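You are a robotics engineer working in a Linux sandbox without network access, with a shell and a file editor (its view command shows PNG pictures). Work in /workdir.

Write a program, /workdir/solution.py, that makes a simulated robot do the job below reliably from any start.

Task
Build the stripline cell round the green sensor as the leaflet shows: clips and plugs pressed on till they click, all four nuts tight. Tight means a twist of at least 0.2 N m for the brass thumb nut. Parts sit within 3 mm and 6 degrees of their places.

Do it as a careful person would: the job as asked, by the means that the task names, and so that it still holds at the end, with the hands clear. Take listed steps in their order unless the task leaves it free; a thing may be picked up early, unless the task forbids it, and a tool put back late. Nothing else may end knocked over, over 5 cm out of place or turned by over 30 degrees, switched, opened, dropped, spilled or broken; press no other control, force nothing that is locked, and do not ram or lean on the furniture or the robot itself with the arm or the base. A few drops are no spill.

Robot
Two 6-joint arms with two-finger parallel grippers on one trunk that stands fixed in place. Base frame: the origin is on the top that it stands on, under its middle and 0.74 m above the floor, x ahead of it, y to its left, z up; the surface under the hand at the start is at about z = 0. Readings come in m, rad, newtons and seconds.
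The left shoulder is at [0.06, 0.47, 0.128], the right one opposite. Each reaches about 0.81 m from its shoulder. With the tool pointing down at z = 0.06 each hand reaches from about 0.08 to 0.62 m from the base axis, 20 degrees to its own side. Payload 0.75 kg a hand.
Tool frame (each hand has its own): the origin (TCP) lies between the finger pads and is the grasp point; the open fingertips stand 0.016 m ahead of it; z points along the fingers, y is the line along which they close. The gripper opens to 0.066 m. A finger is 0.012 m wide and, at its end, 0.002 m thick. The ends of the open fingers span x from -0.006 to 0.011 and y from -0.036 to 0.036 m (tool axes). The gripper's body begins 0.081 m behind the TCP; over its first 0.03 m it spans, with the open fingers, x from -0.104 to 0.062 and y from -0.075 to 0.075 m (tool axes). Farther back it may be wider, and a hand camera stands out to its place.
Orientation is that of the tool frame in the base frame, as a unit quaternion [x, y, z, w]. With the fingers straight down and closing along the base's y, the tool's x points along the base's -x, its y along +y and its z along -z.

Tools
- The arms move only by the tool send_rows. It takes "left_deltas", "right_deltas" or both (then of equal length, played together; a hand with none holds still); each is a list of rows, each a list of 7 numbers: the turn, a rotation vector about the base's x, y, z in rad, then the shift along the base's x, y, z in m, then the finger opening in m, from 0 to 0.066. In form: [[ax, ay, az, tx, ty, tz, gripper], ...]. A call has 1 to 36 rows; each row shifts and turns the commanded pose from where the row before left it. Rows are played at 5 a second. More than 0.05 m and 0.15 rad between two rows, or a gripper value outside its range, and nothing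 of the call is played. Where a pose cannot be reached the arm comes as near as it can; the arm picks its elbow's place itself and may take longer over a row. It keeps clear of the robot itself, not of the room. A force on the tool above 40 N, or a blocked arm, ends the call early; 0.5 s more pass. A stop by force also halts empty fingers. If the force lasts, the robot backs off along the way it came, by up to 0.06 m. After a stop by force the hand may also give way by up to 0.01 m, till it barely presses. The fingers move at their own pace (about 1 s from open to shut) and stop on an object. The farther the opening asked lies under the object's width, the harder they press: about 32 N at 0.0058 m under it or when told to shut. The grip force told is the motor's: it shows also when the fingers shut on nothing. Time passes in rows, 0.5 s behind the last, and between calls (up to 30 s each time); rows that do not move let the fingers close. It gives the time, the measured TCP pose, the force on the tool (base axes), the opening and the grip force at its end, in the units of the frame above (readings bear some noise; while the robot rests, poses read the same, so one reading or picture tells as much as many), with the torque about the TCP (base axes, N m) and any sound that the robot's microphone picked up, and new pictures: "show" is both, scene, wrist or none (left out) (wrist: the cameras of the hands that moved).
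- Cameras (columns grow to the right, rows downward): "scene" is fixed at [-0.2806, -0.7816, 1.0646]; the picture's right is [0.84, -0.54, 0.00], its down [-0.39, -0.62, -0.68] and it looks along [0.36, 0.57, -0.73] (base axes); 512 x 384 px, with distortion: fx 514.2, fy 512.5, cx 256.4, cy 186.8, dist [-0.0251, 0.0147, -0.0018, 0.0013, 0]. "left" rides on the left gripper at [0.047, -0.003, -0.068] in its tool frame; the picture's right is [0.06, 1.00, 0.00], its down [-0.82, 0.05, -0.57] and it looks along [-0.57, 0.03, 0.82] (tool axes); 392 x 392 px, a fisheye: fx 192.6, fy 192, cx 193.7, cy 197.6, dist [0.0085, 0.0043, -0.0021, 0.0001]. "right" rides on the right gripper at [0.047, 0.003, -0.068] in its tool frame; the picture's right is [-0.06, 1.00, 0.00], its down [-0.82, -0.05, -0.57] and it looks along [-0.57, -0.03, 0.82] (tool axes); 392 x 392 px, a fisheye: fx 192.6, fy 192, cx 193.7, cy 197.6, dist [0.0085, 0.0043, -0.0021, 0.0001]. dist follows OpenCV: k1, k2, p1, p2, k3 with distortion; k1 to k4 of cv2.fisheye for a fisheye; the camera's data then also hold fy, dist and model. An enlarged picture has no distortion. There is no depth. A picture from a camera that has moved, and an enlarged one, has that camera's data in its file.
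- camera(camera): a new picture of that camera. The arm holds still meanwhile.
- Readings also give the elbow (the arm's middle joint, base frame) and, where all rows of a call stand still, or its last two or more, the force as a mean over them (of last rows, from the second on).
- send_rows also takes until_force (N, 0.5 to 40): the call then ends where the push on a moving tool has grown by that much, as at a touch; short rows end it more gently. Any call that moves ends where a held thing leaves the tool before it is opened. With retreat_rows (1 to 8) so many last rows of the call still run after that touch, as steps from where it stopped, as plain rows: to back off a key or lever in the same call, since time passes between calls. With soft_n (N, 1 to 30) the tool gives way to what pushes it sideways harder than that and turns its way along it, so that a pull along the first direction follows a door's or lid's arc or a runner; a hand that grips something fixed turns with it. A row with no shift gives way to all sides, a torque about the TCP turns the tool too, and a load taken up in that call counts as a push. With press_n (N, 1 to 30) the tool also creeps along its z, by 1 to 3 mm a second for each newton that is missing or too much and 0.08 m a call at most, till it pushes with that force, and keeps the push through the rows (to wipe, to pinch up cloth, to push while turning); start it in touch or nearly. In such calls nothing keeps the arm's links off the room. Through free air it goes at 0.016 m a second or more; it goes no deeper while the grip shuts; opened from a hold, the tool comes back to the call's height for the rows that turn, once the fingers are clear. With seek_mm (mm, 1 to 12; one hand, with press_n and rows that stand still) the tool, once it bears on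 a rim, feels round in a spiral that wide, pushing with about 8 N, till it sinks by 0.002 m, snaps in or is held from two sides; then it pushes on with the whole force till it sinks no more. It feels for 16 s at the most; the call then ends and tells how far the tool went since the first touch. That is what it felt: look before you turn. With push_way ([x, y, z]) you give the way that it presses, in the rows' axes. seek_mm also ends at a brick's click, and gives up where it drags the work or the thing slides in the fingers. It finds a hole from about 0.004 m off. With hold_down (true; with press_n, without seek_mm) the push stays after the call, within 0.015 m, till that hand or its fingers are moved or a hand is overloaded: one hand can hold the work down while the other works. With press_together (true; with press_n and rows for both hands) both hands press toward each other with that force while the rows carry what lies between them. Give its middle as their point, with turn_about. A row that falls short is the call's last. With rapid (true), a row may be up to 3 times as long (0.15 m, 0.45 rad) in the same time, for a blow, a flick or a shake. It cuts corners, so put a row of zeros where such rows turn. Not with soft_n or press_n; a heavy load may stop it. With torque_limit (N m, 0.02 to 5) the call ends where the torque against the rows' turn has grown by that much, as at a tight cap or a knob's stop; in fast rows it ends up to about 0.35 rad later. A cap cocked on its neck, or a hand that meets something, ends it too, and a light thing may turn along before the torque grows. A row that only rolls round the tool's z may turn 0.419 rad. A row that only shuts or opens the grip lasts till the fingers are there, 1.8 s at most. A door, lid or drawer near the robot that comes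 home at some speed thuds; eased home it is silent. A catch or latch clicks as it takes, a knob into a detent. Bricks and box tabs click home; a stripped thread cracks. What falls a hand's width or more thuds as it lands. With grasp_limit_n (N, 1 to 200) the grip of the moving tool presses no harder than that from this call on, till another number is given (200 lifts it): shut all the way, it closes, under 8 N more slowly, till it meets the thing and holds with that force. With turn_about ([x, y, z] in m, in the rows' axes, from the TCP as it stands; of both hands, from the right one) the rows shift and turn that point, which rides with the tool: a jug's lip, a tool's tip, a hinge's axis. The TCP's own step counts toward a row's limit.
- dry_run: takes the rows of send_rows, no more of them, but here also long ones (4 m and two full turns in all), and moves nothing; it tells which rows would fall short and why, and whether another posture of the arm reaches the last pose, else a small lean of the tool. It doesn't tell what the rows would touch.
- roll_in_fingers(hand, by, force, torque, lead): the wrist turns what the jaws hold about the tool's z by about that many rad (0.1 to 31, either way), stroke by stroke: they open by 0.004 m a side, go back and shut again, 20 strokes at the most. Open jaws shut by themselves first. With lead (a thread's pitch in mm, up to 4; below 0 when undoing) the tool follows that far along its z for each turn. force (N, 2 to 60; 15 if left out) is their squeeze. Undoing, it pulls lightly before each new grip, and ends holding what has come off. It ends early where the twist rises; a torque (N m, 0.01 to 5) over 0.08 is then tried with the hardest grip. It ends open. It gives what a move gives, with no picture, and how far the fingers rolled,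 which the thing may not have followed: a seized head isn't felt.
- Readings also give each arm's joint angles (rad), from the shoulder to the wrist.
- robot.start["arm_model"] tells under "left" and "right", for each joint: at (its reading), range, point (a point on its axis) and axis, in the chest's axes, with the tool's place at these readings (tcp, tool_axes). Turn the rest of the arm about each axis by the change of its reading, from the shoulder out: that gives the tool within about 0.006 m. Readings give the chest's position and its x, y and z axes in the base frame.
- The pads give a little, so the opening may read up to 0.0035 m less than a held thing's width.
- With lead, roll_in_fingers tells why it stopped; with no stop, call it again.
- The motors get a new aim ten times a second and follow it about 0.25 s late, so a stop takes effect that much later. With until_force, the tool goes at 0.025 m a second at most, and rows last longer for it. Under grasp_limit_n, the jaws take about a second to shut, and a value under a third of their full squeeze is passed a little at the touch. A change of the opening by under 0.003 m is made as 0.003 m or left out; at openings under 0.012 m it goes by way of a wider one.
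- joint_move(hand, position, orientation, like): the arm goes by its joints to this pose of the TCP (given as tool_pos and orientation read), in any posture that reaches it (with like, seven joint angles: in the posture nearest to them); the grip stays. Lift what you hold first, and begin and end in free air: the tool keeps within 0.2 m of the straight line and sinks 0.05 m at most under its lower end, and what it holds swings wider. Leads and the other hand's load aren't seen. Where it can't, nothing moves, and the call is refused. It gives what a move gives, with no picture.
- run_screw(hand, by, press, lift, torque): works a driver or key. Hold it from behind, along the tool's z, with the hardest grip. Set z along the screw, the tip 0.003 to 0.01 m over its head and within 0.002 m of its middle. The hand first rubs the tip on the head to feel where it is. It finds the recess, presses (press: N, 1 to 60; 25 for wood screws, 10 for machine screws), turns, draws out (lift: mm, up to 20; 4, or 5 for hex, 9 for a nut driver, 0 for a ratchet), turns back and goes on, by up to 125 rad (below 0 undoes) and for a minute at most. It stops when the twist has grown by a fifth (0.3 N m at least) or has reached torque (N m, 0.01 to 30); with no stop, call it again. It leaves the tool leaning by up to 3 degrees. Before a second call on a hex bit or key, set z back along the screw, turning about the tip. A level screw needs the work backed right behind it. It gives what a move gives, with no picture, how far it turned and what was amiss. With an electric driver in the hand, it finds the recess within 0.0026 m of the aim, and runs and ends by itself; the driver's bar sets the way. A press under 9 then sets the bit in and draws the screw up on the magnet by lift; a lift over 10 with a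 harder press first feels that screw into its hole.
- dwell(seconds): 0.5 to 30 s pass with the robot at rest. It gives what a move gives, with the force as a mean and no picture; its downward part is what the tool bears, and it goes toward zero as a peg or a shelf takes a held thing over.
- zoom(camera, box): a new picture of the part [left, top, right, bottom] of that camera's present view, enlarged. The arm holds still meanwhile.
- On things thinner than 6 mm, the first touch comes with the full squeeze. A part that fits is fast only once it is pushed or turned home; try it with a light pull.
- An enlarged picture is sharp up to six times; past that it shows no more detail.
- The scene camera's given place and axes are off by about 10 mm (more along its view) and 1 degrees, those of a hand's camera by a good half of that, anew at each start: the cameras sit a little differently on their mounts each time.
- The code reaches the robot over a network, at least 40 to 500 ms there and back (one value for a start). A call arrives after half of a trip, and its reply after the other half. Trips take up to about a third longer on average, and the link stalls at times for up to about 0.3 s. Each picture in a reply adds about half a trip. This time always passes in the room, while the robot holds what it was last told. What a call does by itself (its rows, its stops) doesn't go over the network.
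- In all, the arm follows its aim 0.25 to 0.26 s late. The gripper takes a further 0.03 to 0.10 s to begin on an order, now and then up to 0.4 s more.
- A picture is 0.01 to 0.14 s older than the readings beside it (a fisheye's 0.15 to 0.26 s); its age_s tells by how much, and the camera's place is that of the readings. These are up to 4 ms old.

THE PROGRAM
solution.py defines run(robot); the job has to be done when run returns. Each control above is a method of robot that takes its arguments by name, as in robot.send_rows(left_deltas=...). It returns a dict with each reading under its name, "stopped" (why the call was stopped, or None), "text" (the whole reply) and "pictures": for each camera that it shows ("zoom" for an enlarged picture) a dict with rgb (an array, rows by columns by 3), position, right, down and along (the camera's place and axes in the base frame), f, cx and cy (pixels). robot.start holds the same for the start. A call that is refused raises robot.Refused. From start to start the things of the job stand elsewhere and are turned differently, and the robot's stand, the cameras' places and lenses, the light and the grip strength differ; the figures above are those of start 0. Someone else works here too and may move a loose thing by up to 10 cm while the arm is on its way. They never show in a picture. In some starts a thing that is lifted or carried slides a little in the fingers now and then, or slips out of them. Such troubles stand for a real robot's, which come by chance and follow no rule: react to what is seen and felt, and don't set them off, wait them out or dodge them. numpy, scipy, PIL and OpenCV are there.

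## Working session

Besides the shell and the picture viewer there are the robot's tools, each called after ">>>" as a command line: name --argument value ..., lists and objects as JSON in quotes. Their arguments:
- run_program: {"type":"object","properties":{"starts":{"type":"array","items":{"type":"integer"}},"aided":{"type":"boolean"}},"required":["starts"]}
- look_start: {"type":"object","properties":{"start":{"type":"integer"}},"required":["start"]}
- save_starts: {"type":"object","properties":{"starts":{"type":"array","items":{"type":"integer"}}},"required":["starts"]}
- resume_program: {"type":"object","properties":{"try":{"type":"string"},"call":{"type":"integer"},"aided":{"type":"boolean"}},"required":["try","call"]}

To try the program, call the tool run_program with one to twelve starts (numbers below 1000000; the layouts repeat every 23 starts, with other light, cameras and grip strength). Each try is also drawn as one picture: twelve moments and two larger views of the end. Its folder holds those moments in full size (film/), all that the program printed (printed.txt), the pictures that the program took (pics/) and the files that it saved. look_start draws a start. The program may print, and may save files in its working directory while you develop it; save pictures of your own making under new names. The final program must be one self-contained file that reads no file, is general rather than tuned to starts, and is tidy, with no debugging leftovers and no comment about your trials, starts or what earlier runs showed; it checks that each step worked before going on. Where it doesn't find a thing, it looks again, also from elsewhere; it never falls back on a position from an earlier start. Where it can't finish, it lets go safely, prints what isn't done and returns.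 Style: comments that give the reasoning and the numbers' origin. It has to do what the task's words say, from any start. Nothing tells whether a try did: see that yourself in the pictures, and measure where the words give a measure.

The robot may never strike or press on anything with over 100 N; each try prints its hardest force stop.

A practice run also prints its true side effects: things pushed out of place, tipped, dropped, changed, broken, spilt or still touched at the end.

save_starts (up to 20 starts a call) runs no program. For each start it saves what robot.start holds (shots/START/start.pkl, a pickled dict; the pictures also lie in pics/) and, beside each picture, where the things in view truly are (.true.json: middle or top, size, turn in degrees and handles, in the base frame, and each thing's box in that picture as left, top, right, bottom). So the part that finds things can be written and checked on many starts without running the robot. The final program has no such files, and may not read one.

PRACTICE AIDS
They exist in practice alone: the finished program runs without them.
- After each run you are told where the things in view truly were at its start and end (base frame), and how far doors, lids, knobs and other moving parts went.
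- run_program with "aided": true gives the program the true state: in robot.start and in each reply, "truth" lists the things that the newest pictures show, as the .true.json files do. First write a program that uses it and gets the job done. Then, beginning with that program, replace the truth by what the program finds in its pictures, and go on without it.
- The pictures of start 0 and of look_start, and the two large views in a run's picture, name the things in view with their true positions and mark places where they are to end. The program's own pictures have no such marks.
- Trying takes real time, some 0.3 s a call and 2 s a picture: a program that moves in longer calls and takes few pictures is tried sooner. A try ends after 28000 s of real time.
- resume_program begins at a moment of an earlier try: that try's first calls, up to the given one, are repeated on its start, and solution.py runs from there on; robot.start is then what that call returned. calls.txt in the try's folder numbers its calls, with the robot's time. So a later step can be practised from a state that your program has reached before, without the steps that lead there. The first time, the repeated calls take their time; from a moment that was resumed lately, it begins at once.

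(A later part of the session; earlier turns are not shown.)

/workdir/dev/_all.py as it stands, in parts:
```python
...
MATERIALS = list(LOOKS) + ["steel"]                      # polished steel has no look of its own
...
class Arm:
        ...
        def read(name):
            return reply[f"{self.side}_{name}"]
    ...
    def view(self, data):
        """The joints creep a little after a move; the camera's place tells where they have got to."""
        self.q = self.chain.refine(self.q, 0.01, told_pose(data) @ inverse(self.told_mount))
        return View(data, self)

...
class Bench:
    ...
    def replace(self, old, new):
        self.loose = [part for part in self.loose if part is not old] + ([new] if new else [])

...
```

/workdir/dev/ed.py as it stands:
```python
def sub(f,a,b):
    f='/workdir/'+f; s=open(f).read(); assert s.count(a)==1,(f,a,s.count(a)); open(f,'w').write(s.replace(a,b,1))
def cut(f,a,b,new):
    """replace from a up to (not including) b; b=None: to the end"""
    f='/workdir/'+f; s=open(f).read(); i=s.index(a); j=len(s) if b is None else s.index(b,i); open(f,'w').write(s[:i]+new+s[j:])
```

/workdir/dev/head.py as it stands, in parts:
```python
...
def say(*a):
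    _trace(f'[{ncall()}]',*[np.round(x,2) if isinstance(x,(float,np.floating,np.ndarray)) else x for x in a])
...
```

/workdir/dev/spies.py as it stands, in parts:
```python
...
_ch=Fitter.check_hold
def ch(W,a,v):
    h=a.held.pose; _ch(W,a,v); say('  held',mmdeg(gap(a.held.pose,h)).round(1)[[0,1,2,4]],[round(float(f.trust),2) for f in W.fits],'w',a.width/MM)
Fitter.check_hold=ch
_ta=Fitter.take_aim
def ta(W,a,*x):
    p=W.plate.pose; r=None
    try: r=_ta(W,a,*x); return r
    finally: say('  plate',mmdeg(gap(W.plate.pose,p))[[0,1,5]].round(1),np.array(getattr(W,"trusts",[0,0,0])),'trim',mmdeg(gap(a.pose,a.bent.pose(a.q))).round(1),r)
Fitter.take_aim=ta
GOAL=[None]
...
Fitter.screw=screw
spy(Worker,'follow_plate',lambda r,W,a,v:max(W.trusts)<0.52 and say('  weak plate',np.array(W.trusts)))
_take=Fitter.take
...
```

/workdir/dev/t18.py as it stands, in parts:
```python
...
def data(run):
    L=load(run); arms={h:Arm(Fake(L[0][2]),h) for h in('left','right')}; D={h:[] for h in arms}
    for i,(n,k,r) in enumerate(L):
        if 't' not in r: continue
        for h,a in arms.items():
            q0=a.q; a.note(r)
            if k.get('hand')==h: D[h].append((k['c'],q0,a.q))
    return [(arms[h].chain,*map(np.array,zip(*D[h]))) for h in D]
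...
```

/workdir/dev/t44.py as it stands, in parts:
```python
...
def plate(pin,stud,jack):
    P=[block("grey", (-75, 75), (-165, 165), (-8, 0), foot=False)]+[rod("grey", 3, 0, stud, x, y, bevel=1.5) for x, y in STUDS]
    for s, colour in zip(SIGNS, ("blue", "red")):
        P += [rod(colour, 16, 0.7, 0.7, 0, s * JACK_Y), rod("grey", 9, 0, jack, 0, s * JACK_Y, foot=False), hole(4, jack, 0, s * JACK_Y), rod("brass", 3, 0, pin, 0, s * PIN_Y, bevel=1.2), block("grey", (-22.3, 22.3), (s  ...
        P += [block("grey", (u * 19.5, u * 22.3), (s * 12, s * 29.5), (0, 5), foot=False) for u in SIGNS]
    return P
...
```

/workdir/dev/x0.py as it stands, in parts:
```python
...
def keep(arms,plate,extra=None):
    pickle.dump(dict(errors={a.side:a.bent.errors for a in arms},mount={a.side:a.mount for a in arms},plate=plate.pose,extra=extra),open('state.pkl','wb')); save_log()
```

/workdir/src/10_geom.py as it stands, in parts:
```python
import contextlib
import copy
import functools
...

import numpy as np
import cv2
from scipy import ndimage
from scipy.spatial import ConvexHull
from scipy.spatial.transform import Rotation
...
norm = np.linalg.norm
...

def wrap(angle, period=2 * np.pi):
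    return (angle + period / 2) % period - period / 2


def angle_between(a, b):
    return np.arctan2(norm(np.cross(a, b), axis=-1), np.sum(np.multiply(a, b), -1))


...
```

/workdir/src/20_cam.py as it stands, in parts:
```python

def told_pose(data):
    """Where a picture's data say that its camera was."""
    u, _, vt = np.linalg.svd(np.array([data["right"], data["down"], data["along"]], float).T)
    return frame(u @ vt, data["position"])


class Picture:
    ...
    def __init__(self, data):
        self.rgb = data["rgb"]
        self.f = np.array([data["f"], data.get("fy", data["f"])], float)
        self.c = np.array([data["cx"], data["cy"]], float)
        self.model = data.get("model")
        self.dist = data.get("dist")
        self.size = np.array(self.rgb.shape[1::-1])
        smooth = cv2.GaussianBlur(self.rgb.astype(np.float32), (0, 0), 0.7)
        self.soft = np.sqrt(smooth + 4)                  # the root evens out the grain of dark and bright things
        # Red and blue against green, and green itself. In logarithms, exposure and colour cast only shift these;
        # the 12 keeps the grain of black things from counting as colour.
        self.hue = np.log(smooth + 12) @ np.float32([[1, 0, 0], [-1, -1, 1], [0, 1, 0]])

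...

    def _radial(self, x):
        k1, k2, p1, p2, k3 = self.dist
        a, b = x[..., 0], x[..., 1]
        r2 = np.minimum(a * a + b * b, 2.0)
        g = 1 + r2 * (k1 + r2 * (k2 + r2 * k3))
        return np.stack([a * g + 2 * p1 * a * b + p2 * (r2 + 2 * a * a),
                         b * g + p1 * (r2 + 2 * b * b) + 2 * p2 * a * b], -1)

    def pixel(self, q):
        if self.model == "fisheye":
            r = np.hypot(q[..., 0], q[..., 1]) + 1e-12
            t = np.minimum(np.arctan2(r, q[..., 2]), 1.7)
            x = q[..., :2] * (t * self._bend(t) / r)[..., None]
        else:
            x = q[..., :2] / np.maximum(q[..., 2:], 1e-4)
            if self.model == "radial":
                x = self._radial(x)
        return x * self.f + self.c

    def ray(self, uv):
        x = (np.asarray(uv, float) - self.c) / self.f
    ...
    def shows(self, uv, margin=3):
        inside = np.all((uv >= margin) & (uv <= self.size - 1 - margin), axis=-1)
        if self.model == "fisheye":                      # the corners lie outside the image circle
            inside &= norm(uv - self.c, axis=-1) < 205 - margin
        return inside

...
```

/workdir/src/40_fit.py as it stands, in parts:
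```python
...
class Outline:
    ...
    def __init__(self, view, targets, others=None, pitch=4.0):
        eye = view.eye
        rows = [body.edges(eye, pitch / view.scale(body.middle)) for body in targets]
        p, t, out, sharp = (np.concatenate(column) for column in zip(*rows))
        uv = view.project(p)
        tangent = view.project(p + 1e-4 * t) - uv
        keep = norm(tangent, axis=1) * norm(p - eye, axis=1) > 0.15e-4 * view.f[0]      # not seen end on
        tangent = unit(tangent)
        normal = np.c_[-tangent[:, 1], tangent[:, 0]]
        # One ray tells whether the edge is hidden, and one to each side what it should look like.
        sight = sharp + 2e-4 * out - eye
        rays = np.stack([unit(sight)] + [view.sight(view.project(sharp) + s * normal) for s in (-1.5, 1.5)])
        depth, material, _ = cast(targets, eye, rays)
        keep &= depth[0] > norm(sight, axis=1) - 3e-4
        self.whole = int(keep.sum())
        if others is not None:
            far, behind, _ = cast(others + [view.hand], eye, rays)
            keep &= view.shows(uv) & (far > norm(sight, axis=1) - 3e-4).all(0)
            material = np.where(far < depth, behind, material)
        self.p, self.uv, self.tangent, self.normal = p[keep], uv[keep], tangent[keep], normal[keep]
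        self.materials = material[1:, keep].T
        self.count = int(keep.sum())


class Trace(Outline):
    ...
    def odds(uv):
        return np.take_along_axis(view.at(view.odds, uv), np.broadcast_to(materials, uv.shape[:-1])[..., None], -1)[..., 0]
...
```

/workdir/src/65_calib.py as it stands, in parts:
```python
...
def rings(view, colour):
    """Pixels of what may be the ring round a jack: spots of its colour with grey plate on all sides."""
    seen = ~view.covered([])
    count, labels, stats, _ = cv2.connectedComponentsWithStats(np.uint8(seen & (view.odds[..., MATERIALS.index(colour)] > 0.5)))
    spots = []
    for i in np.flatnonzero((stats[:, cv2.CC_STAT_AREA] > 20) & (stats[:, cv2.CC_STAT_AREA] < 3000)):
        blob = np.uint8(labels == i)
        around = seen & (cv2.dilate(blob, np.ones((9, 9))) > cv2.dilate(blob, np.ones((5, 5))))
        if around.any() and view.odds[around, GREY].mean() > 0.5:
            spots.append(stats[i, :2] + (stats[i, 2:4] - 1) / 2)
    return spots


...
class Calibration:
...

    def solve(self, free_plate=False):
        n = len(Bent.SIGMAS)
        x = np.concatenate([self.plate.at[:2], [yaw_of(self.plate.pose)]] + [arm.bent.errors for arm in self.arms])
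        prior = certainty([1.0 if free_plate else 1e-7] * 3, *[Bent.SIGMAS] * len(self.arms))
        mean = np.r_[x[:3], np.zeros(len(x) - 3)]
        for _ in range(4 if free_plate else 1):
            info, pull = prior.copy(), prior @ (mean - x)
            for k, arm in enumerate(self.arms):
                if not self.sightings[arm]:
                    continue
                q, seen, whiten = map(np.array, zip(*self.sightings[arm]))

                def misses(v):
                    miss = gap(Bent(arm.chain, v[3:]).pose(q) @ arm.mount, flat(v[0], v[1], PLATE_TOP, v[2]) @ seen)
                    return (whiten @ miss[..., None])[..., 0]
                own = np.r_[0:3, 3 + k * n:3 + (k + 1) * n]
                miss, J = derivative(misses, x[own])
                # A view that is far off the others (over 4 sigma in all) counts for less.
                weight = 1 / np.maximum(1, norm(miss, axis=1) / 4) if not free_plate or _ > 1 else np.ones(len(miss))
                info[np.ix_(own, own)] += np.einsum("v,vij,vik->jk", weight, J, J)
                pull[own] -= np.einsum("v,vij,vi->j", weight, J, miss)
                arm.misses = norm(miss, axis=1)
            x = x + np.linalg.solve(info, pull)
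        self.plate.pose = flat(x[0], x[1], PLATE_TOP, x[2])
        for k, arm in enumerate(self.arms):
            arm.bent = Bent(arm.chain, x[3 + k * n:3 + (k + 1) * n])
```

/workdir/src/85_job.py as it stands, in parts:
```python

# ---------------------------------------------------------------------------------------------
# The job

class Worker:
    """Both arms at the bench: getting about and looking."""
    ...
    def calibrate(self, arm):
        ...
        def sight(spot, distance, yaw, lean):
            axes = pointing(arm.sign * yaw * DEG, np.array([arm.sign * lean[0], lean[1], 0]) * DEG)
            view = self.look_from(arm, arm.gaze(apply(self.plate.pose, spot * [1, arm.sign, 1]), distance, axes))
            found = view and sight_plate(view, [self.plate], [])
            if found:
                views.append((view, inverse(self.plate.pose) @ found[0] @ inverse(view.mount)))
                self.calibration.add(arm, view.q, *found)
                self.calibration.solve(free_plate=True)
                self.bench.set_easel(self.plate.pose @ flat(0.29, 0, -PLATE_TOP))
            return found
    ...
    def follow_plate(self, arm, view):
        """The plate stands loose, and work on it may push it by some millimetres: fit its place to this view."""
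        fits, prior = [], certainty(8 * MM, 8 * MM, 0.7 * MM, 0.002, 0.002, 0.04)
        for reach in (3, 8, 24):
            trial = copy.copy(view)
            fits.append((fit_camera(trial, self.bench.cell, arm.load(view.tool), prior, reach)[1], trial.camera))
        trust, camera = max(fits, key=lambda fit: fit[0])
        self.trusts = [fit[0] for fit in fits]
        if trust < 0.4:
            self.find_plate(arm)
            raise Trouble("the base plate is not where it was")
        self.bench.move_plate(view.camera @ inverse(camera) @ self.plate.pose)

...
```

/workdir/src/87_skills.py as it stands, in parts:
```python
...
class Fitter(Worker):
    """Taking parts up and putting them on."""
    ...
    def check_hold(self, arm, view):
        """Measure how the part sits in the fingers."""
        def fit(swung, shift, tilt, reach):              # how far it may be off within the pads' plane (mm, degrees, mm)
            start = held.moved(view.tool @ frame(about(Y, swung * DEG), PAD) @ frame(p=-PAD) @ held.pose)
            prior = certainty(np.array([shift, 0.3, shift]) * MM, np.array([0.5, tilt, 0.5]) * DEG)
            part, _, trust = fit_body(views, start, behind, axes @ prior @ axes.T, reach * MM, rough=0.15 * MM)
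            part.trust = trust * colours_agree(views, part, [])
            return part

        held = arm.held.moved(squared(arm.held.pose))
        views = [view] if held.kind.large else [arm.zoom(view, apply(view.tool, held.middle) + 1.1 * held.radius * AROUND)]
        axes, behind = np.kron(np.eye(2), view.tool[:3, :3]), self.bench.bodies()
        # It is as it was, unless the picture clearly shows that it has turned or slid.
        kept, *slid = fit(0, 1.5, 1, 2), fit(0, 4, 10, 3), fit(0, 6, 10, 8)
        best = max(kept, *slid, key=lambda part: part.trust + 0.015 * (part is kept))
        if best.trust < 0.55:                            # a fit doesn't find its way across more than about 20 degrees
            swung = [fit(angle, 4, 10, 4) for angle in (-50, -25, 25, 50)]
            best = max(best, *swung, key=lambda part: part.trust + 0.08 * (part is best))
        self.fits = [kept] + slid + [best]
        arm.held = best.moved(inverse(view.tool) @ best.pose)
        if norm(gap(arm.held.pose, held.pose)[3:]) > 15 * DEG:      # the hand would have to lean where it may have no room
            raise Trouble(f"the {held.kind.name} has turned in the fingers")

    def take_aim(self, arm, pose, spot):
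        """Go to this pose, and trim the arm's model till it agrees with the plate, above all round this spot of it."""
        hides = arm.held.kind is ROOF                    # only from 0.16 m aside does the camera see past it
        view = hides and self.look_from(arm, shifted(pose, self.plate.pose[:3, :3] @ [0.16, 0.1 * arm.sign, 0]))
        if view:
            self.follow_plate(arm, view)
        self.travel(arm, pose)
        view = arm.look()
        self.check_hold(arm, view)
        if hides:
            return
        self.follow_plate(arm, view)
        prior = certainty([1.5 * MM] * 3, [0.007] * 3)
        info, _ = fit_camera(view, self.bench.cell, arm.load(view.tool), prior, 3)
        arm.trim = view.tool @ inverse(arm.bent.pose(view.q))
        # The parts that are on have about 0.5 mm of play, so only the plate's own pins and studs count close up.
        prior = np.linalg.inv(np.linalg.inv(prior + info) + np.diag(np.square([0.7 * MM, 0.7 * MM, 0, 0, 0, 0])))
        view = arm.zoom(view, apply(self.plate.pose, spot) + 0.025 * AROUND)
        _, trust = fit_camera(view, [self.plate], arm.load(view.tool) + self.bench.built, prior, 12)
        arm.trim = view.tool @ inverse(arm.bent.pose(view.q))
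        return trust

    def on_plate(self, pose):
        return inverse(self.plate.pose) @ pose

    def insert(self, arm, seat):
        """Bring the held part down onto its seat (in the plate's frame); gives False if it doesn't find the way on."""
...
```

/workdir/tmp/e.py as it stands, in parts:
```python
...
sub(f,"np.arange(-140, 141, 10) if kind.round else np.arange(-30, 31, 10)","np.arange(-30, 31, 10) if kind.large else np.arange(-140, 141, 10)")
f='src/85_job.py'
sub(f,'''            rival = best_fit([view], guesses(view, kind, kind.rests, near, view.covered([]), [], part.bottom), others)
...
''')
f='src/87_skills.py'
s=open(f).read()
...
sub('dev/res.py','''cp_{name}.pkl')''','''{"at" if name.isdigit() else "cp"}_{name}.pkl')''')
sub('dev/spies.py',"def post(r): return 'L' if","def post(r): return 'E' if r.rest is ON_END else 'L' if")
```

```bash
cd /workdir && cat > /tmp/e5.py <<'E'
import sys; sys.path.insert(0,'dev')
from ed import *
cut('src/10_geom.py',"def wrap(","def angle_between(","")
sub('src/10_geom.py',"import contextlib\n",'''"""Builds the stripline cell round the green sensor, step by step as its leaflet shows.

The arms are soft, and their readings are some millimetres and degrees off, while the parts have only 0.3 mm of play.
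So the program works by sight and touch:
  1. It learns each arm's errors from views of the base plate, and finds the loose parts by fitting their shapes to
     the edges in the hand cameras' pictures.
  2. It looks at each part again just before it grips it, and measures it in the fingers, and the plate, just before
     it puts it on. Light taps find the last millimetre.
  3. It checks each step: a seated part by a look, a clip or plug by its click, a nut by its twist. After a trouble
     it looks for the part anew and tries again.
"""
import contextlib
''')
sub('src/10_geom.py',"import numpy as np\nimport cv2\n","import cv2\nimport numpy as np\n")
f='src/20_cam.py'
cut(f,"    def _radial(","    def pixel(","")
sub(f,'''            if self.model == "radial":
                x = self._radial(x)
''','')
sub(f,'''        if self.model == "radial":
            seen = x
            for _ in range(5):
                x = x + seen - self._radial(x)
''','')
sub(f,'''        self.model = data.get("model")
''','''        self.fisheye = data.get("model") == "fisheye"    # else it is an enlarged picture, with no distortion
''')
s=open(f).read().replace('if self.model == "fisheye":                      #','if self.fisheye:                                 #').replace('self.model == "fisheye"','self.fisheye'); open(f,'w').write(s)
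sub(f,"def told_pose(data):","# ---------------------------------------------------------------------------------------------\n# Pictures, and the solids that are looked for in them\n\ndef told_pose(data):")
sub('src/40_fit.py',"        self.whole = int(keep.sum())\n","")
f='src/65_calib.py'
sub(f,'''    count, labels, stats, _ = cv2.connectedComponentsWithStats(np.uint8(seen & (view.odds[..., MATERIALS.index(colour)] > 0.5)))
''','''    coloured = seen & (view.odds[..., MATERIALS.index(colour)] > 0.5)
    _, labels, stats, _ = cv2.connectedComponentsWithStats(np.uint8(coloured))
''')
sub(f,"def solve(self, free_plate=False):","def solve(self):")
sub(f,"[1.0 if free_plate else 1e-7] * 3","[1.0] * 3")
sub(f,"for _ in range(4 if free_plate else 1):","for rounds in range(4):")
sub(f,'''                # A view that is far off the others (over 4 sigma in all) counts for less.
                weight = 1 / np.maximum(1, norm(miss, axis=1) / 4) if not free_plate or _ > 1 else np.ones(len(miss))
''','''                # Once the fit is near, a view that is far off the others (over 4 sigma in all) counts for less.
                weight = 1 / np.maximum(1, norm(miss, axis=1) / 4) if rounds > 1 else np.ones(len(miss))
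''')
sub(f,"                arm.misses = norm(miss, axis=1)\n","")
sub('src/85_job.py',"self.calibration.solve(free_plate=True)","self.calibration.solve()")
sub('src/85_job.py',"        self.trusts = [fit[0] for fit in fits]\n","")
f='src/87_skills.py'
sub(f,"        self.fits = [kept] + slid + [best]\n","")
sub(f,"        _, trust = fit_camera(view, [self.plate], arm.load","        fit_camera(view, [self.plate], arm.load")
sub(f,"        return trust\n\n    def on_plate","\n    def on_plate")
f='dev/spies.py'
sub(f,"[round(float(f.trust),2) for f in W.fits]","[round(float(a.held.trust),2)]*3")
sub(f,"h=a.held.pose; _ch(W,a,v); say(","h=a.held.pose\n    try: _ch(W,a,v)\n    finally: say(")
sub(f,"_ta=Fitter.take_aim",'''FC=[0,0,0]; _fc=fit_camera
def fit_camera(*a):
    r=_fc(*a); FC.append(round(float(r[1]),2)); return r
_ta=Fitter.take_aim''')
sub(f,"p=W.plate.pose; r=None\n    try: r=_ta(W,a,*x); return r","p=W.plate.pose; n=len(FC)\n    try: _ta(W,a,*x)")
sub(f,'np.array(getattr(W,"trusts",[0,0,0]))','np.array((FC[n:]+[0,0,0])[:3])')
sub(f,".round(1),r)\nFitter.take_aim",".round(1),FC[-1])\nFitter.take_aim")
sub(f,"max(W.trusts)<0.52 and say('  weak plate',np.array(W.trusts))","max(FC[-3:])<0.52 and say('  weak plate',FC[-3:])")
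E
python /tmp/e5.py; grep -n "free_plate\|scene\|\.model\|\.whole" src/*.py; python dev/lint.py; grep -nE '^.{121,}$' src/*.py | cut -c5-
```

```text
unused def run
unused arg edges eye
unused arg edges step
long Counter({120: 30, 125: 5, 130: 2})
35_parts.py:99:HOLDER = Kind("holder", "grey", [block("grey", (-18, 18), (-45, 45), (0, 12))] + [hole(3.7, 12, 0, s * 25) for s in SIGNS],
35_parts.py:106:          block("black", (-28, 28), (7, 26), (-50, -45)).corners, block("black", (-18, 18), (7, 26), (-81, -45)).corners]
35_parts.py:137:         Body([rod("black", 23, z, z + 25) for z in range(0, 400, 25)], frame(about(Y, -20 * DEG), [0, 0, 0.09])), *FEET]
40_fit.py:68:        place = self.offsets + self.STEP * np.clip(0.5 * (left - right) / np.minimum(left - 2 * c + right, -1e-9), -1, 1)
40_fit.py:150:        return np.take_along_axis(view.at(view.odds, uv), np.broadcast_to(materials, uv.shape[:-1])[..., None], -1)[..., 0]
50_kin.py:45:        first = np.arctan2(out, d[..., 2]) - np.arccos(np.clip((upper**2 + far**2 - fore**2) / (2 * upper * far), -1, 1))
60_arm.py:22:    SAG = np.array([0, 0.04, 0.03, 0, 0.02, 0])         # rad that a joint hangs below its command, for each metre of lever
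60_arm.py:41:        self.pull = self.q                               # where that would bring the joints, but for friction or a touch
60_arm.py:139:        """Command outright the pose that keeps the arm where it is; a stop or a move that fell short leaves it in doubt."""
60_arm.py:143:            self.note(self.robot.joint_move(hand=self.side, position=T[:3, 3].tolist(), like=np.insert(self.aim, 2, 0).tolist(),
60_arm.py:164:        offset = force * (0.4 * unit(slide) - Z) @ J / self.STIFFNESS + self.solve(shifted(self.pose, slide)) - self.solve(self.pose)
65_calib.py:53:    """Move the view to where the targets' edges, up to `reach` px off, fit; gives what they tell of it, and their trust."""
70_find.py:56:    """Places in the mask `where` at which the picture has this kind's outline and colours: (score, part), best first."""
70_find.py:59:    coloured = cv2.morphologyEx(np.uint8(coloured), cv2.MORPH_CLOSE, np.ones((window | 1,) * 2)) > 0      # over labels and holes
70_find.py:146:        steps = [np.arange(-reach, reach + 1e-9, step) for reach, step in ((xs, 0.004), (ys, 0.004), (yaws * DEG, 2 * DEG))]
75_bench.py:125:            height = np.where(odds[:, TABLE] > 0.5, 0, np.where(odds[:, WOOD] > 0.3, self.WOOD_HEIGHT, self.OTHER_HEIGHT))
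75_bench.py:135:            floor = np.maximum(ndimage.grey_opening(floor, 4), ndimage.grey_opening(np.minimum(floor, self.WOOD_HEIGHT), 2))
75_bench.py:138:            self.cached = Relief(np.kron(floor, np.ones((2, 2))), [self.plate] + STAND + BENCH_ENDS + self.easel).heights
75_bench.py:168:        """Guesses at a part of this kind, from the views that are at most `slack` times as far from it as the nearest."""
75_bench.py:171:            return np.where(view.shows(uv, 20) & ~view.at(self.mask(view, supports), uv), norm(spots - view.eye, axis=-1), 1)
75_bench.py:184:        """Parts of this kind, guessed from one view and borne out by the others; unless `sure`, then the doubtful ones."""
80_plan.py:57:    return costs + extra + 1.5 * lean_of(poses) ** 2 + 1.5 * np.maximum(0.25 - room, 0) + 0.1 * np.abs(q[0] - arm.q).max(1)
80_plan.py:94:        if kind is STRIP:                                # on its rest it can be reached round; off it, its edges must do
85_job.py:119:        for side, lean, yaw in ((0, 0, 0), (70, 20, 110), (-70, 20, -110), (0, 25, 60), (180, 20, -60), (30, 35, 0), (-30, 35, 0)):
85_job.py:135:        if not kind.large:                               # it may have been moved a little, or lie otherwise than it seemed
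85_job.py:136:            near = norm(view.grid - view.project(part.middle), axis=-1) < (0.4 * part.radius + 6 * MM) * view.scale(part.middle)
85_job.py:183:        bench.phantoms.clear()                           # perhaps a close look erred, or it was taken for something else
87_skills.py:4:RUN_DOWN = 12 * np.pi                                    # a nut goes 6 mm from the thread's start to the roof, 1 mm a turn
87_skills.py:42:        """How to go on with this part, loose or in the `holder`'s fingers; with `aside`, only to another loose place."""
87_skills.py:44:        ways = [Plan(0, holder, part, frame(), inverse(part.pose), None)] if holder else ways_to_take(self.arms, part, relief)
87_skills.py:86:        """The part that has just been put on its seat, as it is now seen. One view may deceive, so doubt calls for more."""
87_skills.py:130:        if part.kind is STRIP and tips > part.middle[2] - 4 * MM:      # it lies flat, so the fingertips have to touch down
87_skills.py:172:        def fit(swung, shift, tilt, reach):              # how far it may be off within the pads' plane (mm, degrees, mm)
87_skills.py:180:        views = [view] if held.kind.large else [arm.zoom(view, apply(view.tool, held.middle) + 1.1 * held.radius * AROUND)]
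87_skills.py:189:        if norm(gap(arm.held.pose, held.pose)[3:]) > 15 * DEG:      # the hand would have to lean where it may have no room
87_skills.py:354:        """Grip a nut on its stud with the wrist at this angle; gives the arm, and the twist that its friction reads as."""
90_run.py:40:        """Push a part out from where no grip gets round it. It has to be looked for anew, also if that can't be done."""
```

```bash
cd /workdir && ls && wc -l src/*.py && grep -nE '^.{121,}$' src/*.py | cut -c1-220
```

```text
dev
pics
runs
shots
solution.py
src
start0
tmp
   106 src/10_geom.py
    65 src/20_cam.py
   184 src/30_solids.py
   144 src/35_parts.py
    67 src/38_view.py
   172 src/40_fit.py
    88 src/50_kin.py
   224 src/60_arm.py
   134 src/65_calib.py
   150 src/70_find.py
   229 src/75_bench.py
   154 src/80_plan.py
   186 src/85_job.py
   411 src/87_skills.py
   160 src/90_run.py
  2474 total
src/35_parts.py:99:HOLDER = Kind("holder", "grey", [block("grey", (-18, 18), (-45, 45), (0, 12))] + [hole(3.7, 12, 0, s * 25) for s in SIGNS],
src/35_parts.py:106:          block("black", (-28, 28), (7, 26), (-50, -45)).corners, block("black", (-18, 18), (7, 26), (-81, -45)).corners]
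src/35_parts.py:137:         Body([rod("black", 23, z, z + 25) for z in range(0, 400, 25)], frame(about(Y, -20 * DEG), [0, 0, 0.09])), *FEET]
src/40_fit.py:68:        place = self.offsets + self.STEP * np.clip(0.5 * (left - right) / np.minimum(left - 2 * c + right, -1e-9), -1, 1)
src/40_fit.py:150:        return np.take_along_axis(view.at(view.odds, uv), np.broadcast_to(materials, uv.shape[:-1])[..., None], -1)[..., 0]
src/50_kin.py:45:        first = np.arctan2(out, d[..., 2]) - np.arccos(np.clip((upper**2 + far**2 - fore**2) / (2 * upper * far), -1, 1))
src/60_arm.py:22:    SAG = np.array([0, 0.04, 0.03, 0, 0.02, 0])         # rad that a joint hangs below its command, for each metre of lever
src/60_arm.py:41:        self.pull = self.q                               # where that would bring the joints, but for friction or a touch
src/60_arm.py:139:        """Command outright the pose that keeps the arm where it is; a stop or a move that fell short leaves it in doubt."""
src/60_arm.py:143:            self.note(self.robot.joint_move(hand=self.side, position=T[:3, 3].tolist(), like=np.insert(self.aim, 2, 0).tolist(),
src/60_arm.py:164:        offset = force * (0.4 * unit(slide) - Z) @ J / self.STIFFNESS + self.solve(shifted(self.pose, slide)) - self.solve(self.pose)
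src/65_calib.py:53:    """Move the view to where the targets' edges, up to `reach` px off, fit; gives what they tell of it, and their trust."""
src/70_find.py:56:    """Places in the mask `where` at which the picture has this kind's outline and colours: (score, part), best first."""
src/70_find.py:59:    coloured = cv2.morphologyEx(np.uint8(coloured), cv2.MORPH_CLOSE, np.ones((window | 1,) * 2)) > 0      # over labels and holes
src/70_find.py:146:        steps = [np.arange(-reach, reach + 1e-9, step) for reach, step in ((xs, 0.004), (ys, 0.004), (yaws * DEG, 2 * DEG))]
src/75_bench.py:125:            height = np.where(odds[:, TABLE] > 0.5, 0, np.where(odds[:, WOOD] > 0.3, self.WOOD_HEIGHT, self.OTHER_HEIGHT))
src/75_bench.py:135:            floor = np.maximum(ndimage.grey_opening(floor, 4), ndimage.grey_opening(np.minimum(floor, self.WOOD_HEIGHT), 2))
src/75_bench.py:138:            self.cached = Relief(np.kron(floor, np.ones((2, 2))), [self.plate] + STAND + BENCH_ENDS + self.easel).heights
src/75_bench.py:168:        """Guesses at a part of this kind, from the views that are at most `slack` times as far from it as the nearest."""
src/75_bench.py:171:            return np.where(view.shows(uv, 20) & ~view.at(self.mask(view, supports), uv), norm(spots - view.eye, axis=-1), 1)
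src/75_bench.py:184:        """Parts of this kind, guessed from one view and borne out by the others; unless `sure`, then the doubtful ones."""
src/80_plan.py:57:    return costs + extra + 1.5 * lean_of(poses) ** 2 + 1.5 * np.maximum(0.25 - room, 0) + 0.1 * np.abs(q[0] - arm.q).max(1)
src/80_plan.py:94:        if kind is STRIP:                                # on its rest it can be reached round; off it, its edges must do
src/85_job.py:119:        for side, lean, yaw in ((0, 0, 0), (70, 20, 110), (-70, 20, -110), (0, 25, 60), (180, 20, -60), (30, 35, 0), (-30, 35, 0)):
src/85_job.py:135:        if not kind.large:                               # it may have been moved a little, or lie otherwise than it seemed
src/85_job.py:136:            near = norm(view.grid - view.project(part.middle), axis=-1) < (0.4 * part.radius + 6 * MM) * view.scale(part.middle)
src/85_job.py:183:        bench.phantoms.clear()                           # perhaps a close look erred, or it was taken for something else
src/87_skills.py:4:RUN_DOWN = 12 * np.pi                                    # a nut goes 6 mm from the thread's start to the roof, 1 mm a turn
src/87_skills.py:42:        """How to go on with this part, loose or in the `holder`'s fingers; with `aside`, only to another loose place."""
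src/87_skills.py:44:        ways = [Plan(0, holder, part, frame(), inverse(part.pose), None)] if holder else ways_to_take(self.arms, part, relief)
src/87_skills.py:86:        """The part that has just been put on its seat, as it is now seen. One view may deceive, so doubt calls for more."""
src/87_skills.py:130:        if part.kind is STRIP and tips > part.middle[2] - 4 * MM:      # it lies flat, so the fingertips have to touch down
src/87_skills.py:172:        def fit(swung, shift, tilt, reach):              # how far it may be off within the pads' plane (mm, degrees, mm)
src/87_skills.py:180:        views = [view] if held.kind.large else [arm.zoom(view, apply(view.tool, held.middle) + 1.1 * held.radius * AROUND)]
src/87_skills.py:189:        if norm(gap(arm.held.pose, held.pose)[3:]) > 15 * DEG:      # the hand would have to lean where it may have no room
src/87_skills.py:354:        """Grip a nut on its stud with the wrist at this angle; gives the arm, and the twist that its friction reads as."""
src/90_run.py:40:        """Push a part out from where no grip gets round it. It has to be looked for anew, also if that can't be done."""
```

```bash
cd /workdir; cat dev/mk.py; cat dev/ed.py
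```

```text
import glob,sys
src=''.join(open(f).read() for f in sorted(glob.glob('/workdir/src/*.py')))
if len(sys.argv)>1:
    src+=open('/workdir/dev/head.py').read()+''.join(open(f'/workdir/dev/{n}.py').read() for n in sys.argv[1:])
open('/workdir/solution.py','w').write(src); compile(src,'s','exec'); print(len(src.splitlines()),'lines')
def sub(f,a,b):
    f='/workdir/'+f; s=open(f).read(); assert s.count(a)==1,(f,a,s.count(a)); open(f,'w').write(s.replace(a,b,1))
def cut(f,a,b,new):
    """replace from a up to (not including) b; b=None: to the end"""
    f='/workdir/'+f; s=open(f).read(); i=s.index(a); j=len(s) if b is None else s.index(b,i); open(f,'w').write(s[:i]+new+s[j:])
```

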